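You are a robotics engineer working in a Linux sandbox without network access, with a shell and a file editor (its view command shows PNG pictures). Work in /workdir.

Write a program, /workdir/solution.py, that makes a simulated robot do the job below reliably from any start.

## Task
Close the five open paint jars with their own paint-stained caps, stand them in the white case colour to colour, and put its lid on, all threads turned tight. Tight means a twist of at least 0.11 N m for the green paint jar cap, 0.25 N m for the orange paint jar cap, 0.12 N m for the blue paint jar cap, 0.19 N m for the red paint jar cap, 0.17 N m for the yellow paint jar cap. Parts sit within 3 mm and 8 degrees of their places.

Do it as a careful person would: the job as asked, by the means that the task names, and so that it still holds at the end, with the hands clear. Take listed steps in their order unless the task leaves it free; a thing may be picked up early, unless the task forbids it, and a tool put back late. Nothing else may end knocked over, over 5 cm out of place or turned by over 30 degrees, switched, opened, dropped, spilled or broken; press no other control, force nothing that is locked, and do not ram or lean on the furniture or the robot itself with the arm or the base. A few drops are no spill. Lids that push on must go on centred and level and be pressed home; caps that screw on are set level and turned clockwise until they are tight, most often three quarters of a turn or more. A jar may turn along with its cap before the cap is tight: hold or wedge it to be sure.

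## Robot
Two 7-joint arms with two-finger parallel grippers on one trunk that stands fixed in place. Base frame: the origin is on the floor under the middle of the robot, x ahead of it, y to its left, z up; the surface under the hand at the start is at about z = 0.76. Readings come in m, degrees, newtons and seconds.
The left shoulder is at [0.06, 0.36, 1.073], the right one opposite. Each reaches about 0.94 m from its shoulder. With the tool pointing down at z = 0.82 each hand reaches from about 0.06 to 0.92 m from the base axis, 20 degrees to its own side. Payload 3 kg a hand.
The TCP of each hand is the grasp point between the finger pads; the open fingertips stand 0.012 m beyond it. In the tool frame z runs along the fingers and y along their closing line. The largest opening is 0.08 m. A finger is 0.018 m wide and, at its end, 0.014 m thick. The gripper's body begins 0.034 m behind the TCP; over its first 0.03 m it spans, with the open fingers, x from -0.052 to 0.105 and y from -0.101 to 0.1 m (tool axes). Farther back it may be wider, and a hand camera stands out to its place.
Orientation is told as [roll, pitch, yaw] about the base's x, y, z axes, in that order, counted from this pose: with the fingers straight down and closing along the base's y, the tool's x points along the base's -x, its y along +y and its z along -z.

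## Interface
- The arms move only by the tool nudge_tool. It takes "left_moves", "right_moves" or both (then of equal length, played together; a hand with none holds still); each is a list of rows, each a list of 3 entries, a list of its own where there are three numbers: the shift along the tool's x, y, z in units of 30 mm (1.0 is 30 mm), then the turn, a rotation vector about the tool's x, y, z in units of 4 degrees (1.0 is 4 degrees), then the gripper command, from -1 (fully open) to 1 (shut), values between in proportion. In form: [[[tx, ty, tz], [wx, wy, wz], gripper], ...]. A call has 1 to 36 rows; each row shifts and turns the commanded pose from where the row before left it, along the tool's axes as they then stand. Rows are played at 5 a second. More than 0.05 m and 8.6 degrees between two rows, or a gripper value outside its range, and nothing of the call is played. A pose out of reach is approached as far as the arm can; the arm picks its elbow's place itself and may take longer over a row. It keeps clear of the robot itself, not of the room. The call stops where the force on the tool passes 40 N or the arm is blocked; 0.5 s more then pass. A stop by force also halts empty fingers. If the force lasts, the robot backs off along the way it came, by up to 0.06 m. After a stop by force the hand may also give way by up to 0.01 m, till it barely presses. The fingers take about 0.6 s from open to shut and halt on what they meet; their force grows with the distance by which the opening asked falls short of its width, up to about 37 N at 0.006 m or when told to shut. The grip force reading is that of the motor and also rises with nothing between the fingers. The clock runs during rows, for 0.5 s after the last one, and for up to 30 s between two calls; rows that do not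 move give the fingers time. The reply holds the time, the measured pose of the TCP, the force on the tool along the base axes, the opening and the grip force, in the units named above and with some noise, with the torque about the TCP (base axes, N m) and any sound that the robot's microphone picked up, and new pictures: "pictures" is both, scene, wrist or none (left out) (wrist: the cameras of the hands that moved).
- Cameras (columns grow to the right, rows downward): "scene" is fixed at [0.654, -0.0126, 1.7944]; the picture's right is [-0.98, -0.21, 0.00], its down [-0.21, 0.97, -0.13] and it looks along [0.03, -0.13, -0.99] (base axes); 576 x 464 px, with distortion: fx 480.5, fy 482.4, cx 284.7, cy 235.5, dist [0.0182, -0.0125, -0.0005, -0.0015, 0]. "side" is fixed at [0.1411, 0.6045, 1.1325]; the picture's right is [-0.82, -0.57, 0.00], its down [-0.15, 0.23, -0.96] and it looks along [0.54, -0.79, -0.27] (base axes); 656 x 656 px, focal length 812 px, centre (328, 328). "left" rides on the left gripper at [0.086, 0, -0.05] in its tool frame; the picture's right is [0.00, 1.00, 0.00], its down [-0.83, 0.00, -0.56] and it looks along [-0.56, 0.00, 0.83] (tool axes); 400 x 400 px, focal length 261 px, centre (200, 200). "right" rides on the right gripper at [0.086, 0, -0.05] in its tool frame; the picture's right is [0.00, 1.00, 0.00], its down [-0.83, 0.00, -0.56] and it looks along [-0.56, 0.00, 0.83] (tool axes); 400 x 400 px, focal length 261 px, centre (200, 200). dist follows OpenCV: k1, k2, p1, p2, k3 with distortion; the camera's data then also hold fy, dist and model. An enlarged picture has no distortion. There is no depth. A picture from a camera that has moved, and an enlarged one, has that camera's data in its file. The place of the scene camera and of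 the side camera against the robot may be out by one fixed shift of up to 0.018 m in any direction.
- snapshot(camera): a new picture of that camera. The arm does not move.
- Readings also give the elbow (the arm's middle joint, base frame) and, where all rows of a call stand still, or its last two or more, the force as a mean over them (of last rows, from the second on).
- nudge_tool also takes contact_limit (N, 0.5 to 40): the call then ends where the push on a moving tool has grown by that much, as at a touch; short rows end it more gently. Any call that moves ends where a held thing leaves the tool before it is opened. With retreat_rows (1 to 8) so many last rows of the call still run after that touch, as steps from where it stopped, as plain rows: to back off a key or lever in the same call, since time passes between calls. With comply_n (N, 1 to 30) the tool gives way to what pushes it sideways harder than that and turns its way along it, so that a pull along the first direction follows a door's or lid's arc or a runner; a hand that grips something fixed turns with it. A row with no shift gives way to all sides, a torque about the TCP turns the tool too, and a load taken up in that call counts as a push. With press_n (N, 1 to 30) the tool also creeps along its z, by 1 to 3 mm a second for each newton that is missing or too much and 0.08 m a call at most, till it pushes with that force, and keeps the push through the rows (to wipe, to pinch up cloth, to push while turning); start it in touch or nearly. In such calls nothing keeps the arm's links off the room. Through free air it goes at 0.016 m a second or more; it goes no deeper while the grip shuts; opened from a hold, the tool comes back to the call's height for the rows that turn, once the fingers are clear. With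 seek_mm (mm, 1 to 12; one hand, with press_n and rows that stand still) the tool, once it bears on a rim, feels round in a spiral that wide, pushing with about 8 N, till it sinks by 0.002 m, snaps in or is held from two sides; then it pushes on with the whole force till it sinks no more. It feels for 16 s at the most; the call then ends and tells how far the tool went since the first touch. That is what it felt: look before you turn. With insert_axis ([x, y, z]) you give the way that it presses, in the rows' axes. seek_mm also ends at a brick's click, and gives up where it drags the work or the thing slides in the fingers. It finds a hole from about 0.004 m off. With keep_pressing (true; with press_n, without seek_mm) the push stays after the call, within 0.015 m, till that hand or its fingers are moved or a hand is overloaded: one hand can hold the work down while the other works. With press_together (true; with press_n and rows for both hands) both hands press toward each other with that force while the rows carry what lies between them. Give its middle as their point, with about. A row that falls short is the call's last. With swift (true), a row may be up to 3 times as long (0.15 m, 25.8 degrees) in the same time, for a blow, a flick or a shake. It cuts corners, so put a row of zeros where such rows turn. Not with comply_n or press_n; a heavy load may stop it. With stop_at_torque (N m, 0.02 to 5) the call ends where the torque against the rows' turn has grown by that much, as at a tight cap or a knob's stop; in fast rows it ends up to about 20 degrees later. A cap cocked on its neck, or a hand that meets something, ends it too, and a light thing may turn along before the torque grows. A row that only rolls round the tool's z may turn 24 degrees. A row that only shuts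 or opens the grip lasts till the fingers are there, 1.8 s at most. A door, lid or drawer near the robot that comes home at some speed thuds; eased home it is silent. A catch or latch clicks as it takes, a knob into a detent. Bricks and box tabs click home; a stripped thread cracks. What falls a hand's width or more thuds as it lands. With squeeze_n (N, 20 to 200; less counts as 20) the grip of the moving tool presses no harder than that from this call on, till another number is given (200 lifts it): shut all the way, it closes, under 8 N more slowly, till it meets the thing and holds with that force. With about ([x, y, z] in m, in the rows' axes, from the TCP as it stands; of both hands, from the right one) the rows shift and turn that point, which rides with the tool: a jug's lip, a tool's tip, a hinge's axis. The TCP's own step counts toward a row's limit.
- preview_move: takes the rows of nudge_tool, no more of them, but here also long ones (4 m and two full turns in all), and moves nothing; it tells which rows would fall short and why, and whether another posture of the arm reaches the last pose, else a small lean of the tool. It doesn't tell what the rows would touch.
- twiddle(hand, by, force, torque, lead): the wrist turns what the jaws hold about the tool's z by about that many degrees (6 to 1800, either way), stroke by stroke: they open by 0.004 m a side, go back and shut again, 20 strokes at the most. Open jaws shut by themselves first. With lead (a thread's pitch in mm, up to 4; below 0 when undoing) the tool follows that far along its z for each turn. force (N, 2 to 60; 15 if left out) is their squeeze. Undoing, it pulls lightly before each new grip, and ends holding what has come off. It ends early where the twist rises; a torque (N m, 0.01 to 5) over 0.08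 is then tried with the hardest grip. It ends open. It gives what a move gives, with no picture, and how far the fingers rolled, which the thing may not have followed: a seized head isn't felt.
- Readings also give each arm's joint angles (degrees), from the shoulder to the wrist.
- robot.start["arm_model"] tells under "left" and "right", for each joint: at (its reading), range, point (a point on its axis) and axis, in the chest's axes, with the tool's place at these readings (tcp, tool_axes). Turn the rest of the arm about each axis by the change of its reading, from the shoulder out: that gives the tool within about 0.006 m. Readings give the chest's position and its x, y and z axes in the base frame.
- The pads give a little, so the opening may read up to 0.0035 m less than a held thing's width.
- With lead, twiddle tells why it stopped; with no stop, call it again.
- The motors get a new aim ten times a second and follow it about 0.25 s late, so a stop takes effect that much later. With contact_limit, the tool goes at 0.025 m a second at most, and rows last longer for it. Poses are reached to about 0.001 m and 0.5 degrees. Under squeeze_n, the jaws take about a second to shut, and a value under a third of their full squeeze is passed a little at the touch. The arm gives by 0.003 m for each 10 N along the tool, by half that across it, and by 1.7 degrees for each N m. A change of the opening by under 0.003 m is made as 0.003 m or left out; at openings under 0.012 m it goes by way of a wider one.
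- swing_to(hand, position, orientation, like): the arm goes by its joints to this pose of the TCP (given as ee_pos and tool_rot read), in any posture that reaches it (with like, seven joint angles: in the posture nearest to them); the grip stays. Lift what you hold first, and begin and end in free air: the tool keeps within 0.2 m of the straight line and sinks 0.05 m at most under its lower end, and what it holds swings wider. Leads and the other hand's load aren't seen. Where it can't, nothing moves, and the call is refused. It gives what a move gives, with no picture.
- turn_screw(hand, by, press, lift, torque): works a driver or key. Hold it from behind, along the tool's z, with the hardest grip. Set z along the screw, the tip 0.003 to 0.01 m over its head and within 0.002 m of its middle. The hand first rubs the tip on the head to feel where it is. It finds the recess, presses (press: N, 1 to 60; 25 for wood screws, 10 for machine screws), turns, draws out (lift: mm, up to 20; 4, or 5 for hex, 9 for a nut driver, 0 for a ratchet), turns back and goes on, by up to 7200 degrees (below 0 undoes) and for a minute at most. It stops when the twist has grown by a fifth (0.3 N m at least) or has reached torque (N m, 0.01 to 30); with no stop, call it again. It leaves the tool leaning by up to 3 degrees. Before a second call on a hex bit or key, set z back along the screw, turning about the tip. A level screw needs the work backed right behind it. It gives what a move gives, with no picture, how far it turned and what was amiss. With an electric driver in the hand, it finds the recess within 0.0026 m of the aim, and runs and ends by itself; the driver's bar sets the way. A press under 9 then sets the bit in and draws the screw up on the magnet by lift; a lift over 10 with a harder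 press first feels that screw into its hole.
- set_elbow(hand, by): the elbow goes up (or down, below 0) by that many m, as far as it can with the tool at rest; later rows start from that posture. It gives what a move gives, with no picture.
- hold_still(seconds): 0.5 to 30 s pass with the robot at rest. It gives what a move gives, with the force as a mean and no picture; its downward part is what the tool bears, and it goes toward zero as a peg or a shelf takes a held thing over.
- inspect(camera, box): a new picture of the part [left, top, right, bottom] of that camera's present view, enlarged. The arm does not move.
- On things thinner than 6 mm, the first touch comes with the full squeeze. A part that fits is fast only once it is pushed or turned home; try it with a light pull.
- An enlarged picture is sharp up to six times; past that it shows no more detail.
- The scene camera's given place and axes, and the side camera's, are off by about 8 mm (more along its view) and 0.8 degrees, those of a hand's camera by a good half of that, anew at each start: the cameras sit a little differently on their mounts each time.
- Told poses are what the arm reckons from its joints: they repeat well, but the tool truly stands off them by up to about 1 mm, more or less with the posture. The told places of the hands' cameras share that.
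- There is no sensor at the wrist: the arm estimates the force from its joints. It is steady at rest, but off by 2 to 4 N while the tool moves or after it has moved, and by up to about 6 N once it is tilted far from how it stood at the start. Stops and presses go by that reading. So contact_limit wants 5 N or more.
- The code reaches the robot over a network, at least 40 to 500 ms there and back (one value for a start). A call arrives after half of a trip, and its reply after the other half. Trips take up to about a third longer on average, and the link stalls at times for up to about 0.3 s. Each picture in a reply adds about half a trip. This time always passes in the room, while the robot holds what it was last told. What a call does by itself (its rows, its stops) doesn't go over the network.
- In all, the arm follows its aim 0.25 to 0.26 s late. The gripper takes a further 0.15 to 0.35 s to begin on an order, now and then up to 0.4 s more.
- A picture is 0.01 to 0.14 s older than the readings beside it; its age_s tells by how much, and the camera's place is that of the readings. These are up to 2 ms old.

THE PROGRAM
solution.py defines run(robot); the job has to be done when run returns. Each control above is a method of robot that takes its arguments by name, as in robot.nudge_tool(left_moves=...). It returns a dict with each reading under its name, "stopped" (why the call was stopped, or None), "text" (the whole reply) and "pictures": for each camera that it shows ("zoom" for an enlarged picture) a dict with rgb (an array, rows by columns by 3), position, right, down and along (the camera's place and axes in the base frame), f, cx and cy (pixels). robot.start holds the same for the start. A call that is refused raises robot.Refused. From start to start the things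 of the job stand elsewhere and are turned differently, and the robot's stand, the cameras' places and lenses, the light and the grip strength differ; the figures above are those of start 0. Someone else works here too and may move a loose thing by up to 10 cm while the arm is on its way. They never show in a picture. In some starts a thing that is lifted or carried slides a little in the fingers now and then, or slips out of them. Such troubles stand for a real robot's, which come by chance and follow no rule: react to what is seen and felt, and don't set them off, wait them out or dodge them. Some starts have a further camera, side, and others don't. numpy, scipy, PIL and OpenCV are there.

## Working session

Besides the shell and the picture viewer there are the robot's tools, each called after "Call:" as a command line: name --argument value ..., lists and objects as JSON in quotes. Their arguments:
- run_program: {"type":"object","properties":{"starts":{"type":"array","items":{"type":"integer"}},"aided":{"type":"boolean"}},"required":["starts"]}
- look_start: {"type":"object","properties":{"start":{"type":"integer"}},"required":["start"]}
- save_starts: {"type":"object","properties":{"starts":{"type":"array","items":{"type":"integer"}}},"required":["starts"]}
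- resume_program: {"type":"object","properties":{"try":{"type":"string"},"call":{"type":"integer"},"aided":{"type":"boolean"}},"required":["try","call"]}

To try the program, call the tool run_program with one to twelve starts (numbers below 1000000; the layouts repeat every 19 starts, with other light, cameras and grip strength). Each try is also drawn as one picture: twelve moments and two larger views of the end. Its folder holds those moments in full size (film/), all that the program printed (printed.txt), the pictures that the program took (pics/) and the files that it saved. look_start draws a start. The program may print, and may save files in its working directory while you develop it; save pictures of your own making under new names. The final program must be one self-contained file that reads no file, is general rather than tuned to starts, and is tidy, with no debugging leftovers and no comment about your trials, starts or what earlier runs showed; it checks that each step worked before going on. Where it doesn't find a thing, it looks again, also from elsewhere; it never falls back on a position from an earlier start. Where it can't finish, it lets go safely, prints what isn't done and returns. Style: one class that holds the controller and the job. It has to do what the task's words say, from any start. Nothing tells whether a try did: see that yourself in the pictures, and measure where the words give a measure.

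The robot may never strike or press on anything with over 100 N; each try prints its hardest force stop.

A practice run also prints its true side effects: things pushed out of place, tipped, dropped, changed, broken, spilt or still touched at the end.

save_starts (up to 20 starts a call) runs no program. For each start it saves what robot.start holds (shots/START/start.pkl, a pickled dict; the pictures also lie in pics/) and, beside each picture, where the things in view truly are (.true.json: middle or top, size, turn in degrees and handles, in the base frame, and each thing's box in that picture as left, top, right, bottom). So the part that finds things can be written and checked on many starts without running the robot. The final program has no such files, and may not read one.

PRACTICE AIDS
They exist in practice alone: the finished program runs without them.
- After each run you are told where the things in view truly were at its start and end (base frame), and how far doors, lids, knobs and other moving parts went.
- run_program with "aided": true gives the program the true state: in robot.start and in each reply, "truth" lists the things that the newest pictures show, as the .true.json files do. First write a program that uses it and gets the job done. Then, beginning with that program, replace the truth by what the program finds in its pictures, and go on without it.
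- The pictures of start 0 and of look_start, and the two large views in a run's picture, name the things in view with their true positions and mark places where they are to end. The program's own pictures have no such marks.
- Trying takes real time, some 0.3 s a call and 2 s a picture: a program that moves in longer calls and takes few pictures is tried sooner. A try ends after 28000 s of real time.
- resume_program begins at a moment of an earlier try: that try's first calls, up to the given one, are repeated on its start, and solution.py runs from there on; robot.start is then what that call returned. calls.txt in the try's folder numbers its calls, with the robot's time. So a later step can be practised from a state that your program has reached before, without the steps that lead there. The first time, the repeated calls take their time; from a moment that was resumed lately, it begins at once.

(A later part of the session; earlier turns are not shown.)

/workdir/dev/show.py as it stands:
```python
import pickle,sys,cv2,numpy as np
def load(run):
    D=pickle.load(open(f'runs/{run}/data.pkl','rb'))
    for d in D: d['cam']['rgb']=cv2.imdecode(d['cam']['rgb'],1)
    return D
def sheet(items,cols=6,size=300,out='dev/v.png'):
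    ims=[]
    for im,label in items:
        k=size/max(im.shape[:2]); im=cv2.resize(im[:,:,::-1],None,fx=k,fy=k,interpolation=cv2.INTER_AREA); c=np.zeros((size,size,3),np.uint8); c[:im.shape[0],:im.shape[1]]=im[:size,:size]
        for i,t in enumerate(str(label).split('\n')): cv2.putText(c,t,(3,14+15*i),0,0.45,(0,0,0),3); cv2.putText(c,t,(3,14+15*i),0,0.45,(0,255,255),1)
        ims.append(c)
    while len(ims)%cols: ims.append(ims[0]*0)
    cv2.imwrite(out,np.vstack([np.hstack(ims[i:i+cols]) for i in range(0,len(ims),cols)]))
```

```bash
cd /workdir/dev && cat dbg.py tip.py drop.py g.py; ls /workdir; ls /workdir/tries 2>/dev/null | tail -20
```

```text
# ---- debug tail
import re, pickle, time, traceback, sys, inspect as _insp
_log = open('log.txt', 'w'); _shots = []; _T = {}; _job = [None]
np.set_printoptions(precision=4, suppress=True, linewidth=200)
def L(*a): print('%6.1f' % _job[0].now['time'], *a, file=_log, flush=True)
def _where(n=4): return '<'.join(f.function for f in _insp.stack(0)[2:] if f.function not in ('w', '<lambda>', '<genexpr>', '<listcomp>', 'attempt', 'try_step', '_run_code', '_run_module_as_main', 'run', '<module>', 'look', 'nudge', 'follow', 'arrive'))[:70]
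class _Spy:
    def __init__(s, r): s.r = r; s.start = r.start; s.Refused = r.Refused; s.n = 0
    def __getattr__(s, name):
        def w(**kw):
            s.n += 1
            try: o = getattr(s.r, name)(**kw)
            except s.Refused as e: L('REFUSED', name, _where(), e); raise
            if name == 'set_elbow': L('ELBOW', _job[0].now[kw['hand'] + '_joint angles'], o[kw['hand'] + '_joint angles'], np.subtract(o[kw['hand'] + '_ee_pos'], _job[0].now[kw['hand'] + '_ee_pos']), o.get('stopped'), o['text'][:90].replace(chr(10), ' '))
            for x in o.get('truth') or []: _T[x['name']] = x
            if o.get('stopped') and 'changed by as much' not in o['stopped']: L('STOP', s.n, _where(), o['stopped'])
            m = re.search(r'[^\n]*(crack|thud|click|sound|heard|clatter)[^\n]*', o.get('text', ''), re.I)
            if m: L('SOUND', s.n, _where(), m.group(0)); print('SOUND', o.get('time'), m.group(0)[:80])
            return o
        return w
_fit = fit; _sup = []
def fit(views, outline, p, R, spread, grain=0.0004, frame=np.eye(3)):
    r = _fit(views, outline, p, R, spread, grain, frame)
    w = _insp.stack(0)[1].function
    if w == 'match' and _insp.stack(0)[3].function == 'measure': _sup.append(round(r[2], 2))
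    if w not in ('match', 'read_case'): L('  fit', w, 'moved', ((r[0] - p) @ frame * 1000).round(1), 'turn', (Rotation.from_matrix(r[1] @ R.T).as_rotvec(degrees=True) @ frame).round(1), 'sup %.2f' % r[2])
    return r
def _name(t): return f"{t.colour or ''} {t.kind} {t.p[:2].round(4)} {heading(t.R):.0f}"
class Dbg(PaintJob):
    def shoot(s, hand, point=None, half=None):
        shot = super().shoot(hand, point, half); c = dict(shot[0]); c['rgb'] = cv2.imencode('.png', c['rgb'])[1]
        _shots.append(dict(tag=_where(), h=hand, cam=c, p=shot[1], w=shot[2], t=s.now['time'], n=s.robot.n, T={k: v for k, v in _T.items() if 'paint' in k})); return shot
    def survey(s):
        t = time.process_time(); super().survey(); L('survey cpu %.0f' % (time.process_time() - t))
        for x in s.known(): L('  found', _name(x), round(heading(x.R)), '%.2f' % x.support, x.paint and np.round(x.paint, 2))
    def measure(s, hand, thing):
        p = thing.p; _sup.clear(); r = super().measure(hand, thing); L('  measure', _name(thing), ((thing.p - p) * 1000).round(1), _sup, '' if r else 'UNSEEN'); return r
    def scan(s, hand, spot, things, sought=None):
        n = s.robot.n; r = super().scan(hand, spot, things, sought)
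        L('  scan', hand, spot[:2], 'zooms', s.robot.n - n - 4, [(x.kind[:8], x.p[:2].round(3).tolist(), round(x.support, 2), x.paint and round(x.paint[0])) for x in r])
        return r
    def cap_grips(s, cap, field):
        r = super().cap_grips(cap, field); s.dbg_grips = {**getattr(s, 'dbg_grips', {}), cap.colour: r}; return r
    def feel(s, hand, p, R=None):
        r = super().feel(hand, p, R); L('  feel', _where()[:22], hand, 'short %.1f' % (r * 1000), s.pose(hand)[0], bool(s.now['stopped'])); return r
    def clasp(s, hand, size, squeeze):
        try: super().clasp(hand, size, squeeze)
        finally: L('  clasp', hand, size, s.width(hand), s.now[hand + '_grip_force'])
    def nudge(s, hand, rows, **o):
        r = super().nudge(hand, rows, **o)
        if _insp.stack(0)[1].function == 'tighten': R = s.pose('left')[1]; L('  twist yawR %.0f left %.2f' % (s.angles('right')[0], np.degrees(np.arctan2(R[1, 1], R[0, 1]))), s.now['right_wrist_force'])
        return r
    def plan_cap(s, colours):
        r = super().plan_cap(colours); g = [g for g in s.dbg_grips[r[0]] if g[:2] == r[1:]][0]
        L('plan', r, 'fixed %.1f caps %.1f' % (g[3] * 1000, 1000 * min([0.02, *g[4].values()])), [(c, k.kind[-2:], k.p[:2].round(3).tolist()) for c, k in s.caps.items()]); return r
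    def check_load(s, hand, thing):
        r = super().check_load(hand, thing); L('  load', ((r + s.hang * UP) @ s.pose(hand)[1] * 1000).round(1)); return r
    def try_step(s, step, *args):
        def w():
            try: step(*args)
            except Exception as e: L('MISHAP', s.robot.n, e, [f.name for f in traceback.extract_tb(e.__traceback__) if f.name != 'w'], s.now['left_joint angles'], s.now['right_joint angles']); raise
        return super().try_step(w)
for _n in ('turn_over', 'screw_on', 'tighten', 'stow', 'put_lid_on', 'search', 'make_room', 'read_case', 'stand_up'):
    def _mk(n):
        def w(s, *a, **k):
            L(n.upper(), 'call', s.robot.n, *[_name(x) if isinstance(x, SimpleNamespace) else x for x in a], s.now['right_joint angles']); return getattr(PaintJob, n)(s, *a, **k)
        return w
    setattr(Dbg, _n, _mk(_n))
def run(robot):
    j = _job[0] = Dbg(_Spy(robot))
    try: j.run()
    finally: pickle.dump(dict(shots=_shots, camera={h: vars(c) for h, c in j.camera.items()}), open('data.pkl', 'wb'))

# ---- practice harness: tips closed jars out of the fingers early in their carry
_tipped = set()
def _travel(s, hand, p, yaw, tilt=0, height=CRUISE):
    fs = [f.function for f in _insp.stack(0)[1:5] if f.function != 'w']
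    if fs[:2] == ['hover', 'stow'] and s.holds(hand) and s.handled[-1].colour not in _tipped:
        _tipped.add(s.handled[-1].colour)
        rng = np.random.default_rng(int(abs(s.robot.start['left_ee_pos'][0]) * 1e4) + len(_tipped))
        a, R = s.pose(hand); way = at(p - a, 0) / distance(p, a)
        axis = turn('z', rng.uniform(0, 360))[:, 0]
        s.move(hand, at(a, TABLE + 0.115))
        s.move(hand, at(a + way * rng.uniform(0, 0.025), TABLE + 0.11), Rotation.from_rotvec(axis * rng.uniform(18, 32), degrees=True).as_matrix() @ R)
        L('HARNESS slip', s.handled[-1].colour, s.pose(hand)[0])
        for g in (-0.3, 1.0):
            s.now = s.robot.nudge_tool(**{hand + '_moves': [[[0, 0, 0], [0, 0, 0], g]]})
        s.move(hand, s.pose(hand)[0], R)
        raise RuntimeError('harness drop')
    PaintJob.travel(s, hand, p, yaw, tilt, height)
Dbg.travel = _travel

# ---- practice harness: lets go of parts in mid-carry
_count = {}
def _slip(s, hand):
    L('HARNESS slip', hand, s.pose(hand)[0])
    for g in (-0.3, 1.0):
        s.now = s.robot.nudge_tool(**{hand + '_moves': [[[0, 0, 0], [0, 0, 0], g]]})
def _travel(s, hand, p, yaw, tilt=0, height=CRUISE):
    fs = [f.function for f in _insp.stack(0)[1:5] if f.function != 'w']
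    key = next((k for k in ('turn_over', 'screw_on', 'tighten', 'stow', 'put_lid_on') if k in fs[:2]), None)
    if key and s.holds(hand):
        key += hand[0]
        _count[key] = _count.get(key, 0) + 1
        if (key, _count[key]) in _plan(s):
            a = s.pose(hand)[0]
            PaintJob.travel(s, hand, at(a + (p - a) * 0.6, max(height, a[2])), s.angles(hand)[0], s.angles(hand)[1], height)
            _slip(s, hand)
    PaintJob.travel(s, hand, p, yaw, tilt, height)
def _plan(s):
    k = int(abs(s.robot.start['right_ee_pos'][0]) * 1e4) % 2
    return [[('turn_overr', 1), ('turn_overl', 2), ('screw_onr', 3), ('stowr', 3), ('put_lid_onl', 1)],
            [('turn_overr', 2), ('screw_onr', 1), ('tightenr', 5), ('put_lid_onl', 1)]][k]
Dbg.travel = _travel
import sys,pickle,time,warnings; sys.path.insert(0,'/workdir/dev'); warnings.filterwarnings('ignore')
from sol import *
from show import sheet
np.set_printoptions(precision=2,suppress=True,linewidth=170)
def load(run):
    D=pickle.load(open(f'/workdir/runs/{run}/data.pkl','rb')); C={h:SimpleNamespace(**c) for h,c in D['camera'].items()}
    def mk(d):
        c=dict(d['cam']); c['rgb']=cv2.imdecode(c['rgb'],1); return make_view((c,d['p'],d['w']),C[d['h']])
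    for d in D['shots']: d['view']=lambda d=d: mk(d)
    return D['shots']
def draw(view,thing,col=(0,255,0),im=None):
    im=view.rgb.copy() if im is None else im
    sh=model(thing).outline((view.origin-thing.p)@thing.R); uv=project(view,thing.p+sh[:,:3]@thing.R.T)
    for u in uv: cv2.circle(im,(int(u[0]*8),int(u[1]*8)),5,col,-1,cv2.LINE_AA,3)
    return im
def old(n):
    D=pickle.load(open(f'/workdir/runs/012_start{n}/data.pkl','rb'))
    for d in D: d['cam']['rgb']=cv2.imdecode(d['cam']['rgb'],1)
    C={h:calibrate([d['cam'] for d in D if d['tag'][:2]=='S'+h[0]]) for h in SIDE}
    D=[d for d in D if d['h']!='scene']
    for d in D: d['view']=lambda d=d: make_view((d['cam'],d['p'],d['w']),C[d['h']])
    return D
__pycache__
dev
pics
runs
shots
solution.py
start0
```

```bash
cd /workdir/runs && ls | tail -30; ls 026_start117; cat 026_start117/printed.txt | cut -c1-200 | head -60; echo; cat 026_start123/printed.txt | cut -c1-200 | head -40
```

```text
022_start73
022_start74
022_start75
023_start77
023_start79
023_start81
023_start82
023_start83
023_start86
024_start10011
024_start1002
024_start101
024_start11012
024_start2003
024_start3004
024_start4005
024_start5006
024_start6007
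024_start7008
024_start8009
024_start9010
025_start1002
025_start4005
025_start7008
026_start115
026_start116
026_start117
026_start118
026_start120
026_start123
calls.txt
data.pkl
film
film.png
log.txt
pics
printed.txt
solution.py
804 s: harness drop
849 s: the red lying jar is not where it was
880 s: the red lying jar is not where it was
912 s: the red lying jar is not where it was
SOUND 948.0 heard: thud
951 s: harness drop
1002 s: the fingers met something beside the orange lying jar
1043 s: the fingers met something beside the orange lying jar
1077 s: the fingers met something beside the orange lying jar
1117 s: harness drop
1288 s: the yellow closed jar is not to be seen
1308 s: harness drop
1397 s: harness drop
1545 s: the red lying jar is not where it was
1581 s: the red lying jar is not where it was
1615 s: the red lying jar is not where it was
1649 s: the red lying jar is not where it was
1689 s: the right hand was stopped: stopped in row 1 (right hand): the force on the tool passed its limit at 48 N (the readings are from after the stop); the commanded pose is now the measured one
1733 s: the right hand was stopped: stopped in row 1 (right hand): the force on the tool passed its limit at 44 N (the readings are from after the stop); the commanded pose is now the measured one
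1770 s: the right hand was stopped: stopped in row 1 (right hand): the force on the tool passed its limit at 46 N (the readings are from after the stop); the commanded pose is now the measured one
1805 s: the right hand was stopped: stopped in row 1 (right hand): the force on the tool passed its limit at 46 N (the readings are from after the stop); the commanded pose is now the measured one
1843 s: the right hand did not reach its place
1998 s: the yellow closed jar is not to be seen
2011 s: the red lying jar is not where it was
2118 s: the right hand was stopped: stopped in row 1 (right hand): the force on the tool passed its limit at 45 N (the readings are from after the stop); the commanded pose is now the measured one
2153 s: the right hand was stopped: stopped in row 1 (right hand): the force on the tool passed its limit at 47 N (the readings are from after the stop); the commanded pose is now the measured one
2191 s: the right hand was stopped: stopped in row 1 (right hand): the force on the tool passed its limit at 43 N (the readings are from after the stop); the commanded pose is now the measured one
2226 s: the right hand was stopped: stopped in row 1 (right hand): the force on the tool passed its limit at 46 N (the readings are from after the stop); the commanded pose is now the measured one
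2262 s: the right hand did not reach its place
2412 s: the yellow closed jar is not to be seen
Not done: the orange jar is not in the case; the yellow jar is not in the case; the lid is not on.

896 s: harness drop
984 s: harness drop
1125 s: harness drop
1217 s: harness drop
1304 s: harness drop
1408 s: the left hand was stopped: stopped in row 11 (left hand): the held thing left the tool; the commanded pose is now the measured one
1417 s: the left hand has lost its part
1512 s: the lid did not go onto the case
1615 s: the lid did not go onto the case
1713 s: the lid did not go onto the case
Not done: the lid is not on.
```

```bash
cd /workdir/dev && ls -t | head -12; f=$(ls -t *.py | grep -v -E "^(sol|job|top|dbg|tip|drop|ed|g)\.py" | head -1); echo $f; cat $f; grep -n "lying\|scan" ../runs/026_start117/log.txt | cut -c1-190 | sed -n 1,200p | grep -n -i "yellow\|12[0-9][0-9]\." | head -30
```

```text
l10.py
v.png
l9.py
sol.py
tip.py
dbg.py
job.py
top.py
ed6.py
l8.py
l7.py
ed5.py
l10.py
from g import *
import re,glob
for run in sorted(glob.glob('/workdir/runs/026_*')):
    name=run.split('/')[-1]; S=[d for d in load(name) if d['tag'].startswith('measure<measure')]
    M=[l for l in open(run+'/log.txt') if '  measure ' in l]
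    seen=set()
    for d,l in zip(S,M):
        if 'lying' not in l or 'UNSEEN' not in l: continue
        m=re.search(r'measure (\w+) (.*?) \[(.*?)\] (-?\d+)',l); t=make_thing(m[2],m[1],at([float(x) for x in m[3].split()],TABLE),turn('z',float(m[4])))
        key=(m[1],round(t.p[0],2),round(heading(d['view']().axes),-1),round(d['p'][2],2))
        if key in seen: continue
        seen.add(key); v=d['view']()
        p,R,s=fit([v],model(t).outline,t.p,t.R,[0.002,0.002,0,0,0,3],max(0.0004,1.3*pixel_size(v)))
        pa=paint_seen(v,altered(t,p=p,R=R)); eye=(v.origin-p)@R
        print(name[-3:],round(d['t']),m[1],d['tag'][16:30],'eye',(eye*1000).round(),'from belief %.2f'%s,((p-t.p)*1000).round(1)[:2],round(heading(t.R.T@R)),'paint',np.round(pa,2),'mm %.1f'%mismatch(pa,m[1]),l.split(']')[-2])
60:286:1138.6 SEARCH call 679 yellow closed jar [0.5677 0.0828] 0 ['closed jar', 'lying jar'] [-107.0, -23.6, 139.9, 115.0, 25.7, 67.7, 11.6]
66:296:1192.9   measure yellow lying jar [ 0.546  -0.2365] -70 [0. 0. 0.] [0.39, 0.43, 0.37, 0.25] UNSEEN
68:300:1207.2   scan right [ 0.47 -0.39] zooms 1 []
69:302:1215.4   scan right [ 0.75 -0.39] zooms 1 [('lying ja', [0.666, -0.302], 0.49, 43)]
70:304:1222.3   measure yellow lying jar [ 0.6656 -0.3019] 2 [0. 0. 0.] [0.37, 0.35, 0.35, 0.34] UNSEEN
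71:306:1227.7   scan right [ 0.57 -0.01] zooms 0 []
72:307:1237.8   scan left [0.57 0.27] zooms 0 []
73:309:1248.6   scan right [ 0.85 -0.01] zooms 0 []
74:310:1259.8   scan left [0.85 0.27] zooms 1 []
75:312:1270.9   scan right [ 0.57 -0.29] zooms 3 [('lying ja', [0.545, -0.24], 0.51, 42)]
76:314:1281.9   measure yellow lying jar [ 0.5447 -0.2397] -71 [0. 0. 0.] [0.39, 0.37, 0.25, 0.42] UNSEEN
77:316:1287.7   scan right [ 0.85 -0.29] zooms 0 []
148:473:1847.5 SEARCH call 1136 yellow closed jar [0.5677 0.0828] 0 ['closed jar', 'lying jar'] [-126.5, 42.0, 124.6, 156.7, -40.7, 57.9, -39.1]
154:483:1903.4   measure yellow lying jar [ 0.546  -0.2366] -69 [0. 0. 0.] [0.36, 0.44, 0.36, 0.35] UNSEEN
163:499:1983.9   measure yellow lying jar [ 0.5575 -0.2729] 112 [0. 0. 0.] [0.35, 0.33, 0.34, 0.33] UNSEEN
164:501:1991.9   measure yellow lying jar [ 0.5448 -0.2395] -70 [0. 0. 0.] [0.39, 0.36, 0.44, 0.34] UNSEEN
```

```bash
cd /workdir/dev && timeout 500 python l10.py 2>&1 | cut -c1-220
```

```text
115 888 red hover<take<sta eye [-94.  -2. 101.] from belief 0.77 [1.  0.1] 0 paint [5.09 0.61 1.12] mm 0.1  [0.61, 0.42, 0.49, 0.4
115 1140 orange pick_out<searc eye [ 98.   3. 172.] from belief 0.57 [-0.3 -0.8] 1 paint [11.05  0.86  1.08] mm 0.0  [0.46, 0.55, 0.46, 0.42
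115 1580 orange hover<take<sta eye [ -1.  86. 101.] from belief 0.60 [ 1.1 -1. ] 1 paint [7.66 0.7  1.17] mm 0.0  [0.22, 0.14, 0.18, 0.2
116 945 red hover<take<sta eye [ -2.  90. 104.] from belief 0.67 [0.2 0.2] 0 paint [0.77 0.68 1.17] mm 0.0  [0.26, 0.21, 0.12, 0.14
116 1256 green hover<take<sta eye [-95.  -3. 104.] from belief 0.70 [-0.9  0.3] 0 paint [103.53   0.52   0.65] mm 0.0  [0.54, 0.24, 0.18, 0.3
116 1395 blue hover<take<sta eye [-96.  -0. 103.] from belief 0.66 [0.3 0.4] 0 paint [55.03  0.35  0.63] mm 6.4  [0.66, 0.66, 0.42, 0.34
117 846 red hover<take<sta eye [-90.  -2.  92.] from belief 0.62 [ 0.  -0.5] 0 paint [3.33 0.6  1.02] mm 0.0  [0.28, 0.17, 0.21, 0.09
117 849 red hover<take<sta eye [ -5.  -4. 196.] from belief 0.50 [0.7 0. ] 1 paint [1.48 0.78 0.81] mm 0.0  [0.5, 0.23, 0.25, 0.39
117 909 red hover<take<sta eye [-90.  -4.  91.] from belief 0.65 [-0.1 -0.7] 1 paint [3.9 0.6 1. ] mm 0.0  [0.32, 0.14, 0.1, 0.19
117 992 orange hover<take<sta eye [-6. 83. 91.] from belief 0.55 [0.8 0.6] -1 paint [6.97 0.67 1.3 ] mm 0.0  [0.22, 0.13, 0.17, 0.15
117 1031 orange hover<take<sta eye [  4. -81.  92.] from belief 0.56 [0.6 0.3] 1 paint [8.5  0.72 1.37] mm 0.0  [0.24, 0.25, 0.08, 0.12
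117 1193 yellow pick_out<searc eye [-97.  -1. 161.] from belief 0.38 [ 2.2 -1.6] 3 paint [41.37  0.9   1.09] mm 0.0  [0.39, 0.43, 0.37, 0.25
117 1222 yellow pick_out<searc eye [-94.  -2. 161.] from belief 0.29 [ 0.4 -3.1] -1 paint [41.67  0.92  1.4 ] mm 0.0  [0.37, 0.35, 0.35, 0.34
117 1282 yellow pick_out<searc eye [-95.  -1. 162.] from belief 0.34 [-0.1  0.1] 2 paint [40.21  0.86  1.13] mm 0.0  [0.39, 0.37, 0.25, 0.42
117 1440 blue hover<take<sta eye [-6. 84. 91.] from belief 0.45 [ 0.9 -1.4] -1 paint [242.19   0.23   0.39] mm 0.0  [0.45, 0.27, 0.25, 0.25
117 1576 red hover<take<sta eye [-90.  -4.  91.] from belief 0.64 [-0.2 -0.3] 0 paint [4.28 0.6  1.02] mm 0.0  [0.3, 0.25, 0.36, 0.2
117 1581 red hover<take<sta eye [ -4.  -3. 197.] from belief 0.50 [-0.1 -0.2] 1 paint [2.09 0.78 0.8 ] mm 0.0  [0.5, 0.27, 0.37, 0.27
117 1680 orange hover<take<sta eye [75.  4. 94.] from belief 0.63 [0.8 0.1] 0 paint [11.57  0.87  1.06] mm 0.0  [0.45, 0.41, 0.39, 0.3
117 1984 yellow pick_out<searc eye [-97.  -6. 161.] from belief 0.38 [-2.4  1.2] -1 paint [39.83  0.82  1.06] mm 0.0  [0.35, 0.33, 0.34, 0.33
118 1360 red hover<take<sta eye [ -1. -85. 108.] from belief 0.53 [-0.2  1.2] -1 paint [359.95   0.72   0.94] mm 0.0  [0.53, 0.38, 0.22, 0.24
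```

```bash
cd /workdir/runs && for r in 024_start101 024_start2003 024_start3004 024_start5006 024_start8009 024_start9010 026_start115 026_start116; do echo $r $(grep -E "TURN_OVER|SCREW_ON|STOW|PUT_LID|SEARCH" $r/log.txt | sed -E 's/^ *[0-9.]+ ([A-Z]{3}).*\[([^,]*), ([^,]*), ([^,]*), [^[]*$/\1\4/' | tr '\n' ' '); done; ls ../dev | tr '\n' ' '; grep -n "PUT_LID" -A14 026_start123/log.txt | cut -c1-170 | head -60
```

```text
024_start101 91.2 TURN_OVER call 62 red cap, mouth up [ 0.8085 -0.402 ] 70 30 156.8 SCREW_ON call 91 red open jar [ 0.6141 -0.1354] red cap [ 0.4 -0.03] 150 256.4 TURN_OVER call 142 orange cap, mouth up [ 0.8359 -0.3528] 130 40 317.8 SCREW_ON call 171 orange open jar [ 0.6193 -0.2734] orange cap [ 0.4 -0.03] 150 420.5 TURN_OVER call 223 yellow cap, mouth up [ 0.8101 -0.3359] 90 15 480.5 SCREW_ON call 249 yellow open jar [ 0.6197 -0.0696] yellow cap [ 0.4 -0.03] 150 583.7 TURN_OVER call 303 green cap, mouth up [ 0.8413 -0.3832] 180 40 641.1 SCREW_ON call 330 green open jar [ 0.6156 -0.0023] green cap [ 0.4 -0.03] 150 739.3 TURN_OVER call 381 blue cap, mouth up [ 0.8698 -0.3676] 110 30 797.2 SCREW_ON call 407 blue open jar [ 0.62 -0.2068] blue cap [ 0.4 -0.03] 150 886.7 STOW call 450 red closed jar [ 0.6157 -0.1359] 916.9 STOW call 467 orange closed jar [ 0.6162 -0.2717] 950.3 STOW call 486 yellow closed jar [ 0.6173 -0.0692] 980.8 STOW call 503 green closed jar [ 0.6167 -0.0003] 1011.7 STOW call 520 blue closed jar [ 0.6162 -0.2056] 1041.4 PUT_LID_ON call 536
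024_start2003 77.2 TURN_OVER call 62 yellow cap, mouth up [ 0.7579 -0.2365] 130 15 132.8 SCREW_ON call 91 yellow open jar [0.5638 0.0298] yellow cap [ 0.38 -0.03] 150 247.9 TURN_OVER call 166 blue cap, mouth up [ 0.8295 -0.2569] 40 5 304.9 SCREW_ON call 192 blue open jar [ 0.5645 -0.1229] blue cap [ 0.38 -0.03] 150 392.8 TURN_OVER call 242 orange cap, mouth up [ 0.7834 -0.2538] 90 20 448.7 SCREW_ON call 271 orange open jar [ 0.5635 -0.1739] orange cap [ 0.38 -0.03] 150 538.4 TURN_OVER call 322 green cap, mouth up [ 0.788 -0.2841] 60 25 592.1 SCREW_ON call 348 green open jar [0.5639 0.0973] green cap [ 0.38 -0.03] 150 687.2 TURN_OVER call 405 red cap, mouth up [ 0.7584 -0.3035] 70 40 739.0 SCREW_ON call 431 red open jar [ 0.5638 -0.038 ] red cap [ 0.38 -0.03] 150 814.1 STOW call 471 blue closed jar [ 0.5674 -0.1219] 841.6 STOW call 487 green closed jar [0.5673 0.1011] 870.1 STOW call 504 yellow closed jar [0.5678 0.0335] 899.3 STOW call 522 orange closed jar [ 0.567 -0.1724] 927.7 STOW call 541 red closed jar [ 0.5658 -0.0351] 957.5 PUT_LID_ON call 557
024_start3004 93.3 TURN_OVER call 78 yellow cap, mouth up [ 0.7585 -0.2357] 130 15 151.1 SCREW_ON call 106 yellow open jar [0.5643 0.0316] yellow cap [ 0.365 -0.03 ] 150 237.5 TURN_OVER call 157 green cap, mouth up [ 0.7882 -0.283 ] 70 0 293.7 SCREW_ON call 184 green open jar [0.565 0.099] green cap [ 0.365 -0.03 ] 150 388.1 TURN_OVER call 242 red cap, mouth up [ 0.7585 -0.3024] 70 35 440.8 SCREW_ON call 268 red open jar [ 0.5642 -0.0365] red cap [ 0.365 -0.03 ] 150 526.4 TURN_OVER call 318 orange cap, mouth up [ 0.784 -0.2528] 170 15 577.0 SCREW_ON call 345 orange open jar [ 0.5635 -0.1724] orange cap [ 0.365 -0.03 ] 150 667.5 TURN_OVER call 399 blue cap, mouth up [ 0.8203 -0.2551] 130 15 720.3 SCREW_ON call 427 blue open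 jar [ 0.5717 -0.0917] blue cap [ 0.365 -0.03 ] 150 793.6 STOW call 467 red closed jar [ 0.5671 -0.0353] 819.3 STOW call 483 orange closed jar [ 0.5687 -0.1698] 845.6 STOW call 500 yellow closed jar [0.5676 0.0335] 872.1 STOW call 517 green closed jar [0.5668 0.1016] 900.2 STOW call 535 blue closed jar [ 0.5758 -0.0895] 926.2 PUT_LID_ON call 552
024_start5006 91.2 TURN_OVER call 58 yellow cap, mouth up [ 0.858 -0.3352] 130 15 155.8 SCREW_ON call 87 yellow open jar [ 0.6653 -0.0679] yellow cap [ 0.4 -0.03] 150 256.4 TURN_OVER call 137 red cap, mouth up [ 0.8582 -0.4018] 180 5 315.5 SCREW_ON call 163 red open jar [ 0.6651 -0.1357] red cap [ 0.4 -0.03] 150 419.7 TURN_OVER call 216 blue cap, mouth up [ 0.9236 -0.3526] 160 35 480.2 SCREW_ON call 244 blue open jar [ 0.666 -0.2066] blue cap [ 0.4 -0.03] 150 581.7 TURN_OVER call 294 orange cap, mouth up [ 0.8836 -0.3524] 120 25 642.5 SCREW_ON call 321 orange open jar [ 0.6651 -0.2718] orange cap [ 0.4 -0.03] 150 747.9 TURN_OVER call 373 green cap, mouth up [ 0.8882 -0.3832] 170 15 808.1 SCREW_ON call 400 green open jar [0.6651 0.0002] green cap [ 0.4 -0.03] 150 895.2 STOW call 440 red closed jar [ 0.6667 -0.1351] 930.6 STOW call 457 orange closed jar [ 0.667 -0.2713] 963.0 STOW call 474 yellow closed jar [ 0.6654 -0.0669] 995.2 STOW call 490 green closed jar [0.666 0. ] 1027.4 STOW call 506 blue closed jar [ 0.6686 -0.207 ] 1059.3 PUT_LID_ON call 522
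024_start8009 98.8 TURN_OVER call 76 orange cap, mouth up [ 0.783 -0.2535] 130 40 157.2 SCREW_ON call 104 orange open jar [ 0.566 -0.1707] orange cap [ 0.395 -0.03 ] 150 247.7 TURN_OVER call 154 yellow cap, mouth up [ 0.7576 -0.2368] 90 15 305.6 SCREW_ON call 182 yellow open jar [0.5656 0.0329] yellow cap [ 0.395 -0.03 ] 150 395.8 TURN_OVER call 232 blue cap, mouth up [ 0.8138 -0.2649] 50 10 454.0 SCREW_ON call 258 blue open jar [ 0.5659 -0.1029] blue cap [ 0.395 -0.03 ] 150 546.6 TURN_OVER call 310 green cap, mouth up [ 0.7878 -0.2839] 70 5 604.5 SCREW_ON call 338 green open jar [0.5665 0.0993] green cap [ 0.395 -0.03 ] 150 695.5 TURN_OVER call 390 red cap, mouth up [ 0.7578 -0.3032] 70 35 750.7 SCREW_ON call 417 red open jar [ 0.5658 -0.0351] red cap [ 0.395 -0.03 ] 150 832.2 STOW call 460 red closed jar [ 0.5675 -0.0346] 860.7 STOW call 477 orange closed jar [ 0.5669 -0.1742] 889.4 STOW call 494 yellow closed jar [0.5676 0.0316] 921.6 STOW call 513 green closed jar [0.5671 0.0993] 948.2 STOW call 529 blue closed jar [ 0.5672 -0.1041] 975.6 PUT_LID_ON call 545
024_start9010 69.5 TURN_OVER call 61 red cap, mouth up [ 0.8588 -0.3519] 180 5 120.4 SCREW_ON call 88 red open jar [ 0.6658 -0.0856] red cap [ 0.4 -0.03] 150 206.0 TURN_OVER call 138 orange cap, mouth up [ 0.8837 -0.3021] 130 40 257.2 SCREW_ON call 166 orange open jar [ 0.6655 -0.2209] orange cap [ 0.4 -0.03] 150 344.9 TURN_OVER call 217 yellow cap, mouth up [ 0.8574 -0.2847] 110 15 394.6 SCREW_ON call 243 yellow open jar [ 0.666 -0.0175] yellow cap [ 0.4 -0.03] 150 481.6 TURN_OVER call 294 green cap, mouth up [ 0.8895 -0.3325] 180 35 531.4 SCREW_ON call 321 green open jar [0.666 0.0507] green cap [ 0.4 -0.03] 150 615.9 TURN_OVER call 371 blue cap, mouth up [ 0.9162 -0.3157] 160 30 665.4 SCREW_ON call 397 blue open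 jar [ 0.6656 -0.1536] blue cap [ 0.4 -0.03] 150 740.0 STOW call 437 blue closed jar [ 0.6675 -0.1534] 766.0 STOW call 453 green closed jar [0.6679 0.0502] 792.2 STOW call 469 yellow closed jar [ 0.6674 -0.0193] 819.7 STOW call 487 orange closed jar [ 0.6661 -0.2237] 845.1 STOW call 503 red closed jar [ 0.6668 -0.0868] 871.4 PUT_LID_ON call 519
026_start115 TUR23.9 SCR-0.5 TUR8.8 SCR-0.6 TUR5.7 SCR-0.7 TUR7.2 SCR-0.8 TUR8.8 SCR-0.5 STO-19.5 SEA-24.0 SEA0.7 STO0.3 SEA-7.5 SEA17.7 STO-11.0 STO16.2 SEA9.8 SEA37.3 STO18.8 SEA18.6 STO4.5 SEA3.0 SEA28.7 STO6.9 STO22.7 SEA16.3 SEA34.7 STO-4.4 STO25.2 SEA18.6 SEA36.3 STO10.2 STO27.7 SEA31.3 STO13.6 PUT25.6
026_start116 TUR8.0 SCR-0.7 TUR5.1 SCR-1.0 TUR7.8 SCR-0.5 TUR4.1 SCR-0.7 TUR8.6 SCR-0.6 STO-21.5 SEA-25.6 SEA-0.8 STO-7.1 SEA-4.2 STO2.3 SEA1.5 STO14.6 SEA16.3 STO11.5 SEA12.0 SEA23.0 STO-1.8 STO4.0 SEA-5.8 SEA18.0 STO8.6 STO26.6 SEA20.3 SEA41.6 STO0.3 STO32.2 SEA27.8 SEA40.0 STO19.6 STO31.7 SEA131.6 STO132.1 PUT31.0
a1.py ba.pkl ba1.py ba2.py base.py c1.py crops.py dbg.py drop.py e1.py e2.py e3.py e4.py e5.py e6.py e7.py e8.py e9.py ed.py ed1.py ed2.py ed3.py ed4.py ed5.py ed6.py f1.py g.py g1.py h.py job.py job_024.bak k1.py k2.py l1.py l10.py l2.py l3.py l4.py l5.py l6.py l7.py l8.py l9.py lid.pkl lying.pkl m_scene_0.png m_scene_1.png m_scene_2.png mk.sh mont.py mt.py ortho.py sheet.py show.py sol.py summ.py t1.py t2.py t3.py t4.py t5.py t6.py t7.py t8.py t9.py tip.py top.py top_024.bak tri.py u1.py u10.py u11.py u12.py u13.py u14.py u15.py u16.py u17.py u18.py u19.py u2.py u20.py u3.py u4.py u5.py u6.py u7.py u8.py u9.py v.png v1.png vis.py x1.py x2.py z1.png 307:1366.9 PUT_LID_ON call 728 [-4.7, 20.4, 18.0, 114.4, 5.4, 63.0, 30.7]
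308-1381.1   fit measure_box moved [-0.3  0.5  0. ] turn [0.  0.  0.1] sup 0.44
309-1387.1   fit measure_box moved [1.5 0.8 0. ] turn [ 0.  0. -0.] sup 0.47
310-1392.0   fit measure_box moved [0.  0.4 0. ] turn [ 0.   0.  -0.1] sup 0.39
311-1398.2   fit measure_box moved [ 0.5 -0.8  0. ] turn [0.  0.  0.1] sup 0.56
312-1403.0   feel put_lid_on left short 0.8 [0.5544 0.0131 0.7977] False
313-1405.2   clasp left 0.054 0.0532 20.7
314-1405.2 STOP 747 travel<_travel<put_lid_on stopped in row 11 (left hand): the held thing left the tool; the commanded pose is now the measured one
315-1408.1 MISHAP 747 the left hand was stopped: stopped in row 11 (left hand): the held thing left the tool; the commanded pose is now the measured one ['put_lid_on', '_
316-1414.5   feel set_down<clear_hands left short 1.0 [0.5547 0.0125 0.7915] False
317-1416.9 MISHAP 752 the left hand has lost its part ['clear_hands', 'set_down'] [38.6, 29.9, -3.5, 115.2, 2.8, 35.1, -56.1] [-6.1, -25.7, 6.4, 159.4, 3.6, 46.2, -72.6]
318-1421.9 SEARCH call 754  case [ 0.5739 -0.2127] 70 ['case'] [-6.1, -25.7, 6.4, 159.4, 3.6, 46.1, -72.6]
319-1429.3 SEARCH call 757  lid [0.554 0.013] 91 ['lid'] [-7.0, -25.9, 7.5, 159.8, 4.8, 45.6, -73.9]
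320-1433.5 ELBOW [9.3, 30.3, 30.5, 83.0, 0.3, 90.0, 38.6] [17.5, 28.3, 19.6, 83.1, 5.2, 90.2, 35.4] [-0.0008  0.      0.0001] None time: 1434.8 left_ee_pos: [0.4201, 0.36
321:1439.4 PUT_LID_ON call 762 [5.2, -25.9, -5.8, 159.8, -3.2, 46.0, -67.8]
322-1448.8   fit measure_box moved [0.2 0.4 0. ] turn [0.  0.  0.2] sup 0.45
323-1455.2   fit measure_box moved [0.2 0.8 0. ] turn [ 0.   0.  -0.3] sup 0.47
324-1459.3   fit measure_box moved [-0.1  0.7  0. ] turn [0. 0. 0.] sup 0.34
325-1465.6   fit measure_box moved [ 1.5 -0.8  0. ] turn [0.  0.  0.1] sup 0.60
326-1470.6   feel put_lid_on left short 0.5 [ 0.4717 -0.127   0.7973] False
327-1472.6   clasp left 0.054 0.0532 20.1
328-1477.6   feel lower<put_lid_on left short 47.1 [ 0.5751 -0.2115  0.8431] True
329-1480.2   feel lower<put_lid_on left short 47.0 [ 0.5751 -0.2095  0.843 ] True
330-1483.9   feel lower<put_lid_on left short 47.1 [ 0.5741 -0.2145  0.8431] True
331-1486.6   feel lower<put_lid_on left short 47.2 [ 0.5745 -0.2132  0.8432] True
332-1489.3   feel lower<put_lid_on left short 47.1 [ 0.5743 -0.2103  0.8431] True
333-1493.1   feel lower<put_lid_on left short 47.2 [ 0.5758 -0.2117  0.8432] True
334-1495.6   feel lower<put_lid_on left short 47.1 [ 0.5729 -0.2121  0.8431] True
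335-1498.2   feel lower<put_lid_on left short 47.0 [ 0.5765 -0.208   0.843 ] True
--
345:1543.9 PUT_LID_ON call 822 [4.8, -25.5, -5.3, 159.4, -2.7, 46.1, -68.1]
346-1552.9   fit measure_box moved [-0.2  0.5  0. ] turn [0.  0.  0.1] sup 0.44
347-1559.8   fit measure_box moved [0.7 0.9 0. ] turn [ 0.   0.  -0.1] sup 0.48
348-1564.0   fit measure_box moved [0.3 0.6 0. ] turn [0.  0.  0.1] sup 0.30
349-1569.7   fit measure_box moved [ 0.5 -0.4  0. ] turn [0.  0.  0.1] sup 0.61
350-1574.6   feel put_lid_on left short 0.9 [ 0.4729 -0.1251  0.7965] False
351-1576.8   clasp left 0.054 0.0532 20.8
352-1581.8   feel lower<put_lid_on left short 45.9 [ 0.5745 -0.2121  0.8419] True
353-1584.4   feel lower<put_lid_on left short 46.1 [ 0.575  -0.2096  0.8421] True
354-1587.2   feel lower<put_lid_on left short 46.0 [ 0.5735 -0.214   0.842 ] True
355-1589.8   feel lower<put_lid_on left short 45.9 [ 0.5753 -0.2142  0.8419] True
356-1592.5   feel lower<put_lid_on left short 45.7 [ 0.574  -0.2109  0.8417] True
357-1595.2   feel lower<put_lid_on left short 46.0 [ 0.576 -0.211  0.842] True
358-1597.8   feel lower<put_lid_on left short 45.9 [ 0.5733 -0.2135  0.8419] True
359-1601.4   feel lower<put_lid_on left short 45.8 [ 0.5771 -0.2089  0.8418] True
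--
369:1645.3 PUT_LID_ON call 882 [4.6, -25.7, -4.9, 159.4, -3.0, 46.2, -67.6]
370-1653.3   fit measure_box moved [-0.4  0.5  0. ] turn [ 0.   0.  -0.1] sup 0.46
371-1659.4   fit measure_box moved [1.2 0.9 0. ] turn [ 0.   0.  -0.2] sup 0.52
372-1663.5   fit measure_box moved [-0.   0.4  0. ] turn [0.  0.  0.3] sup 0.33
373-1669.3   fit measure_box moved [ 2. -1.  0.] turn [0.  0.  0.1] sup 0.63
374-1674.1   feel put_lid_on left short 0.4 [ 0.4726 -0.1271  0.7967] False
375-1676.3   clasp left 0.054 0.0532 20.4
376-1681.2   feel lower<put_lid_on left short 46.5 [ 0.5743 -0.2139  0.8425] True
377-1684.8   feel lower<put_lid_on left short 46.4 [ 0.5753 -0.2103  0.8424] True
378-1687.2   feel lower<put_lid_on left short 46.4 [ 0.5728 -0.2159  0.8424] True
379-1689.6   feel lower<put_lid_on left short 46.3 [ 0.5747 -0.2149  0.8423] True
380-1692.2   feel lower<put_lid_on left short 46.3 [ 0.5735 -0.2115  0.8423] True
381-1694.7   feel lower<put_lid_on left short 46.4 [ 0.5756 -0.2119  0.8424] True
382-1697.3   feel lower<put_lid_on left short 46.1 [ 0.5722 -0.2138  0.8421] True
```

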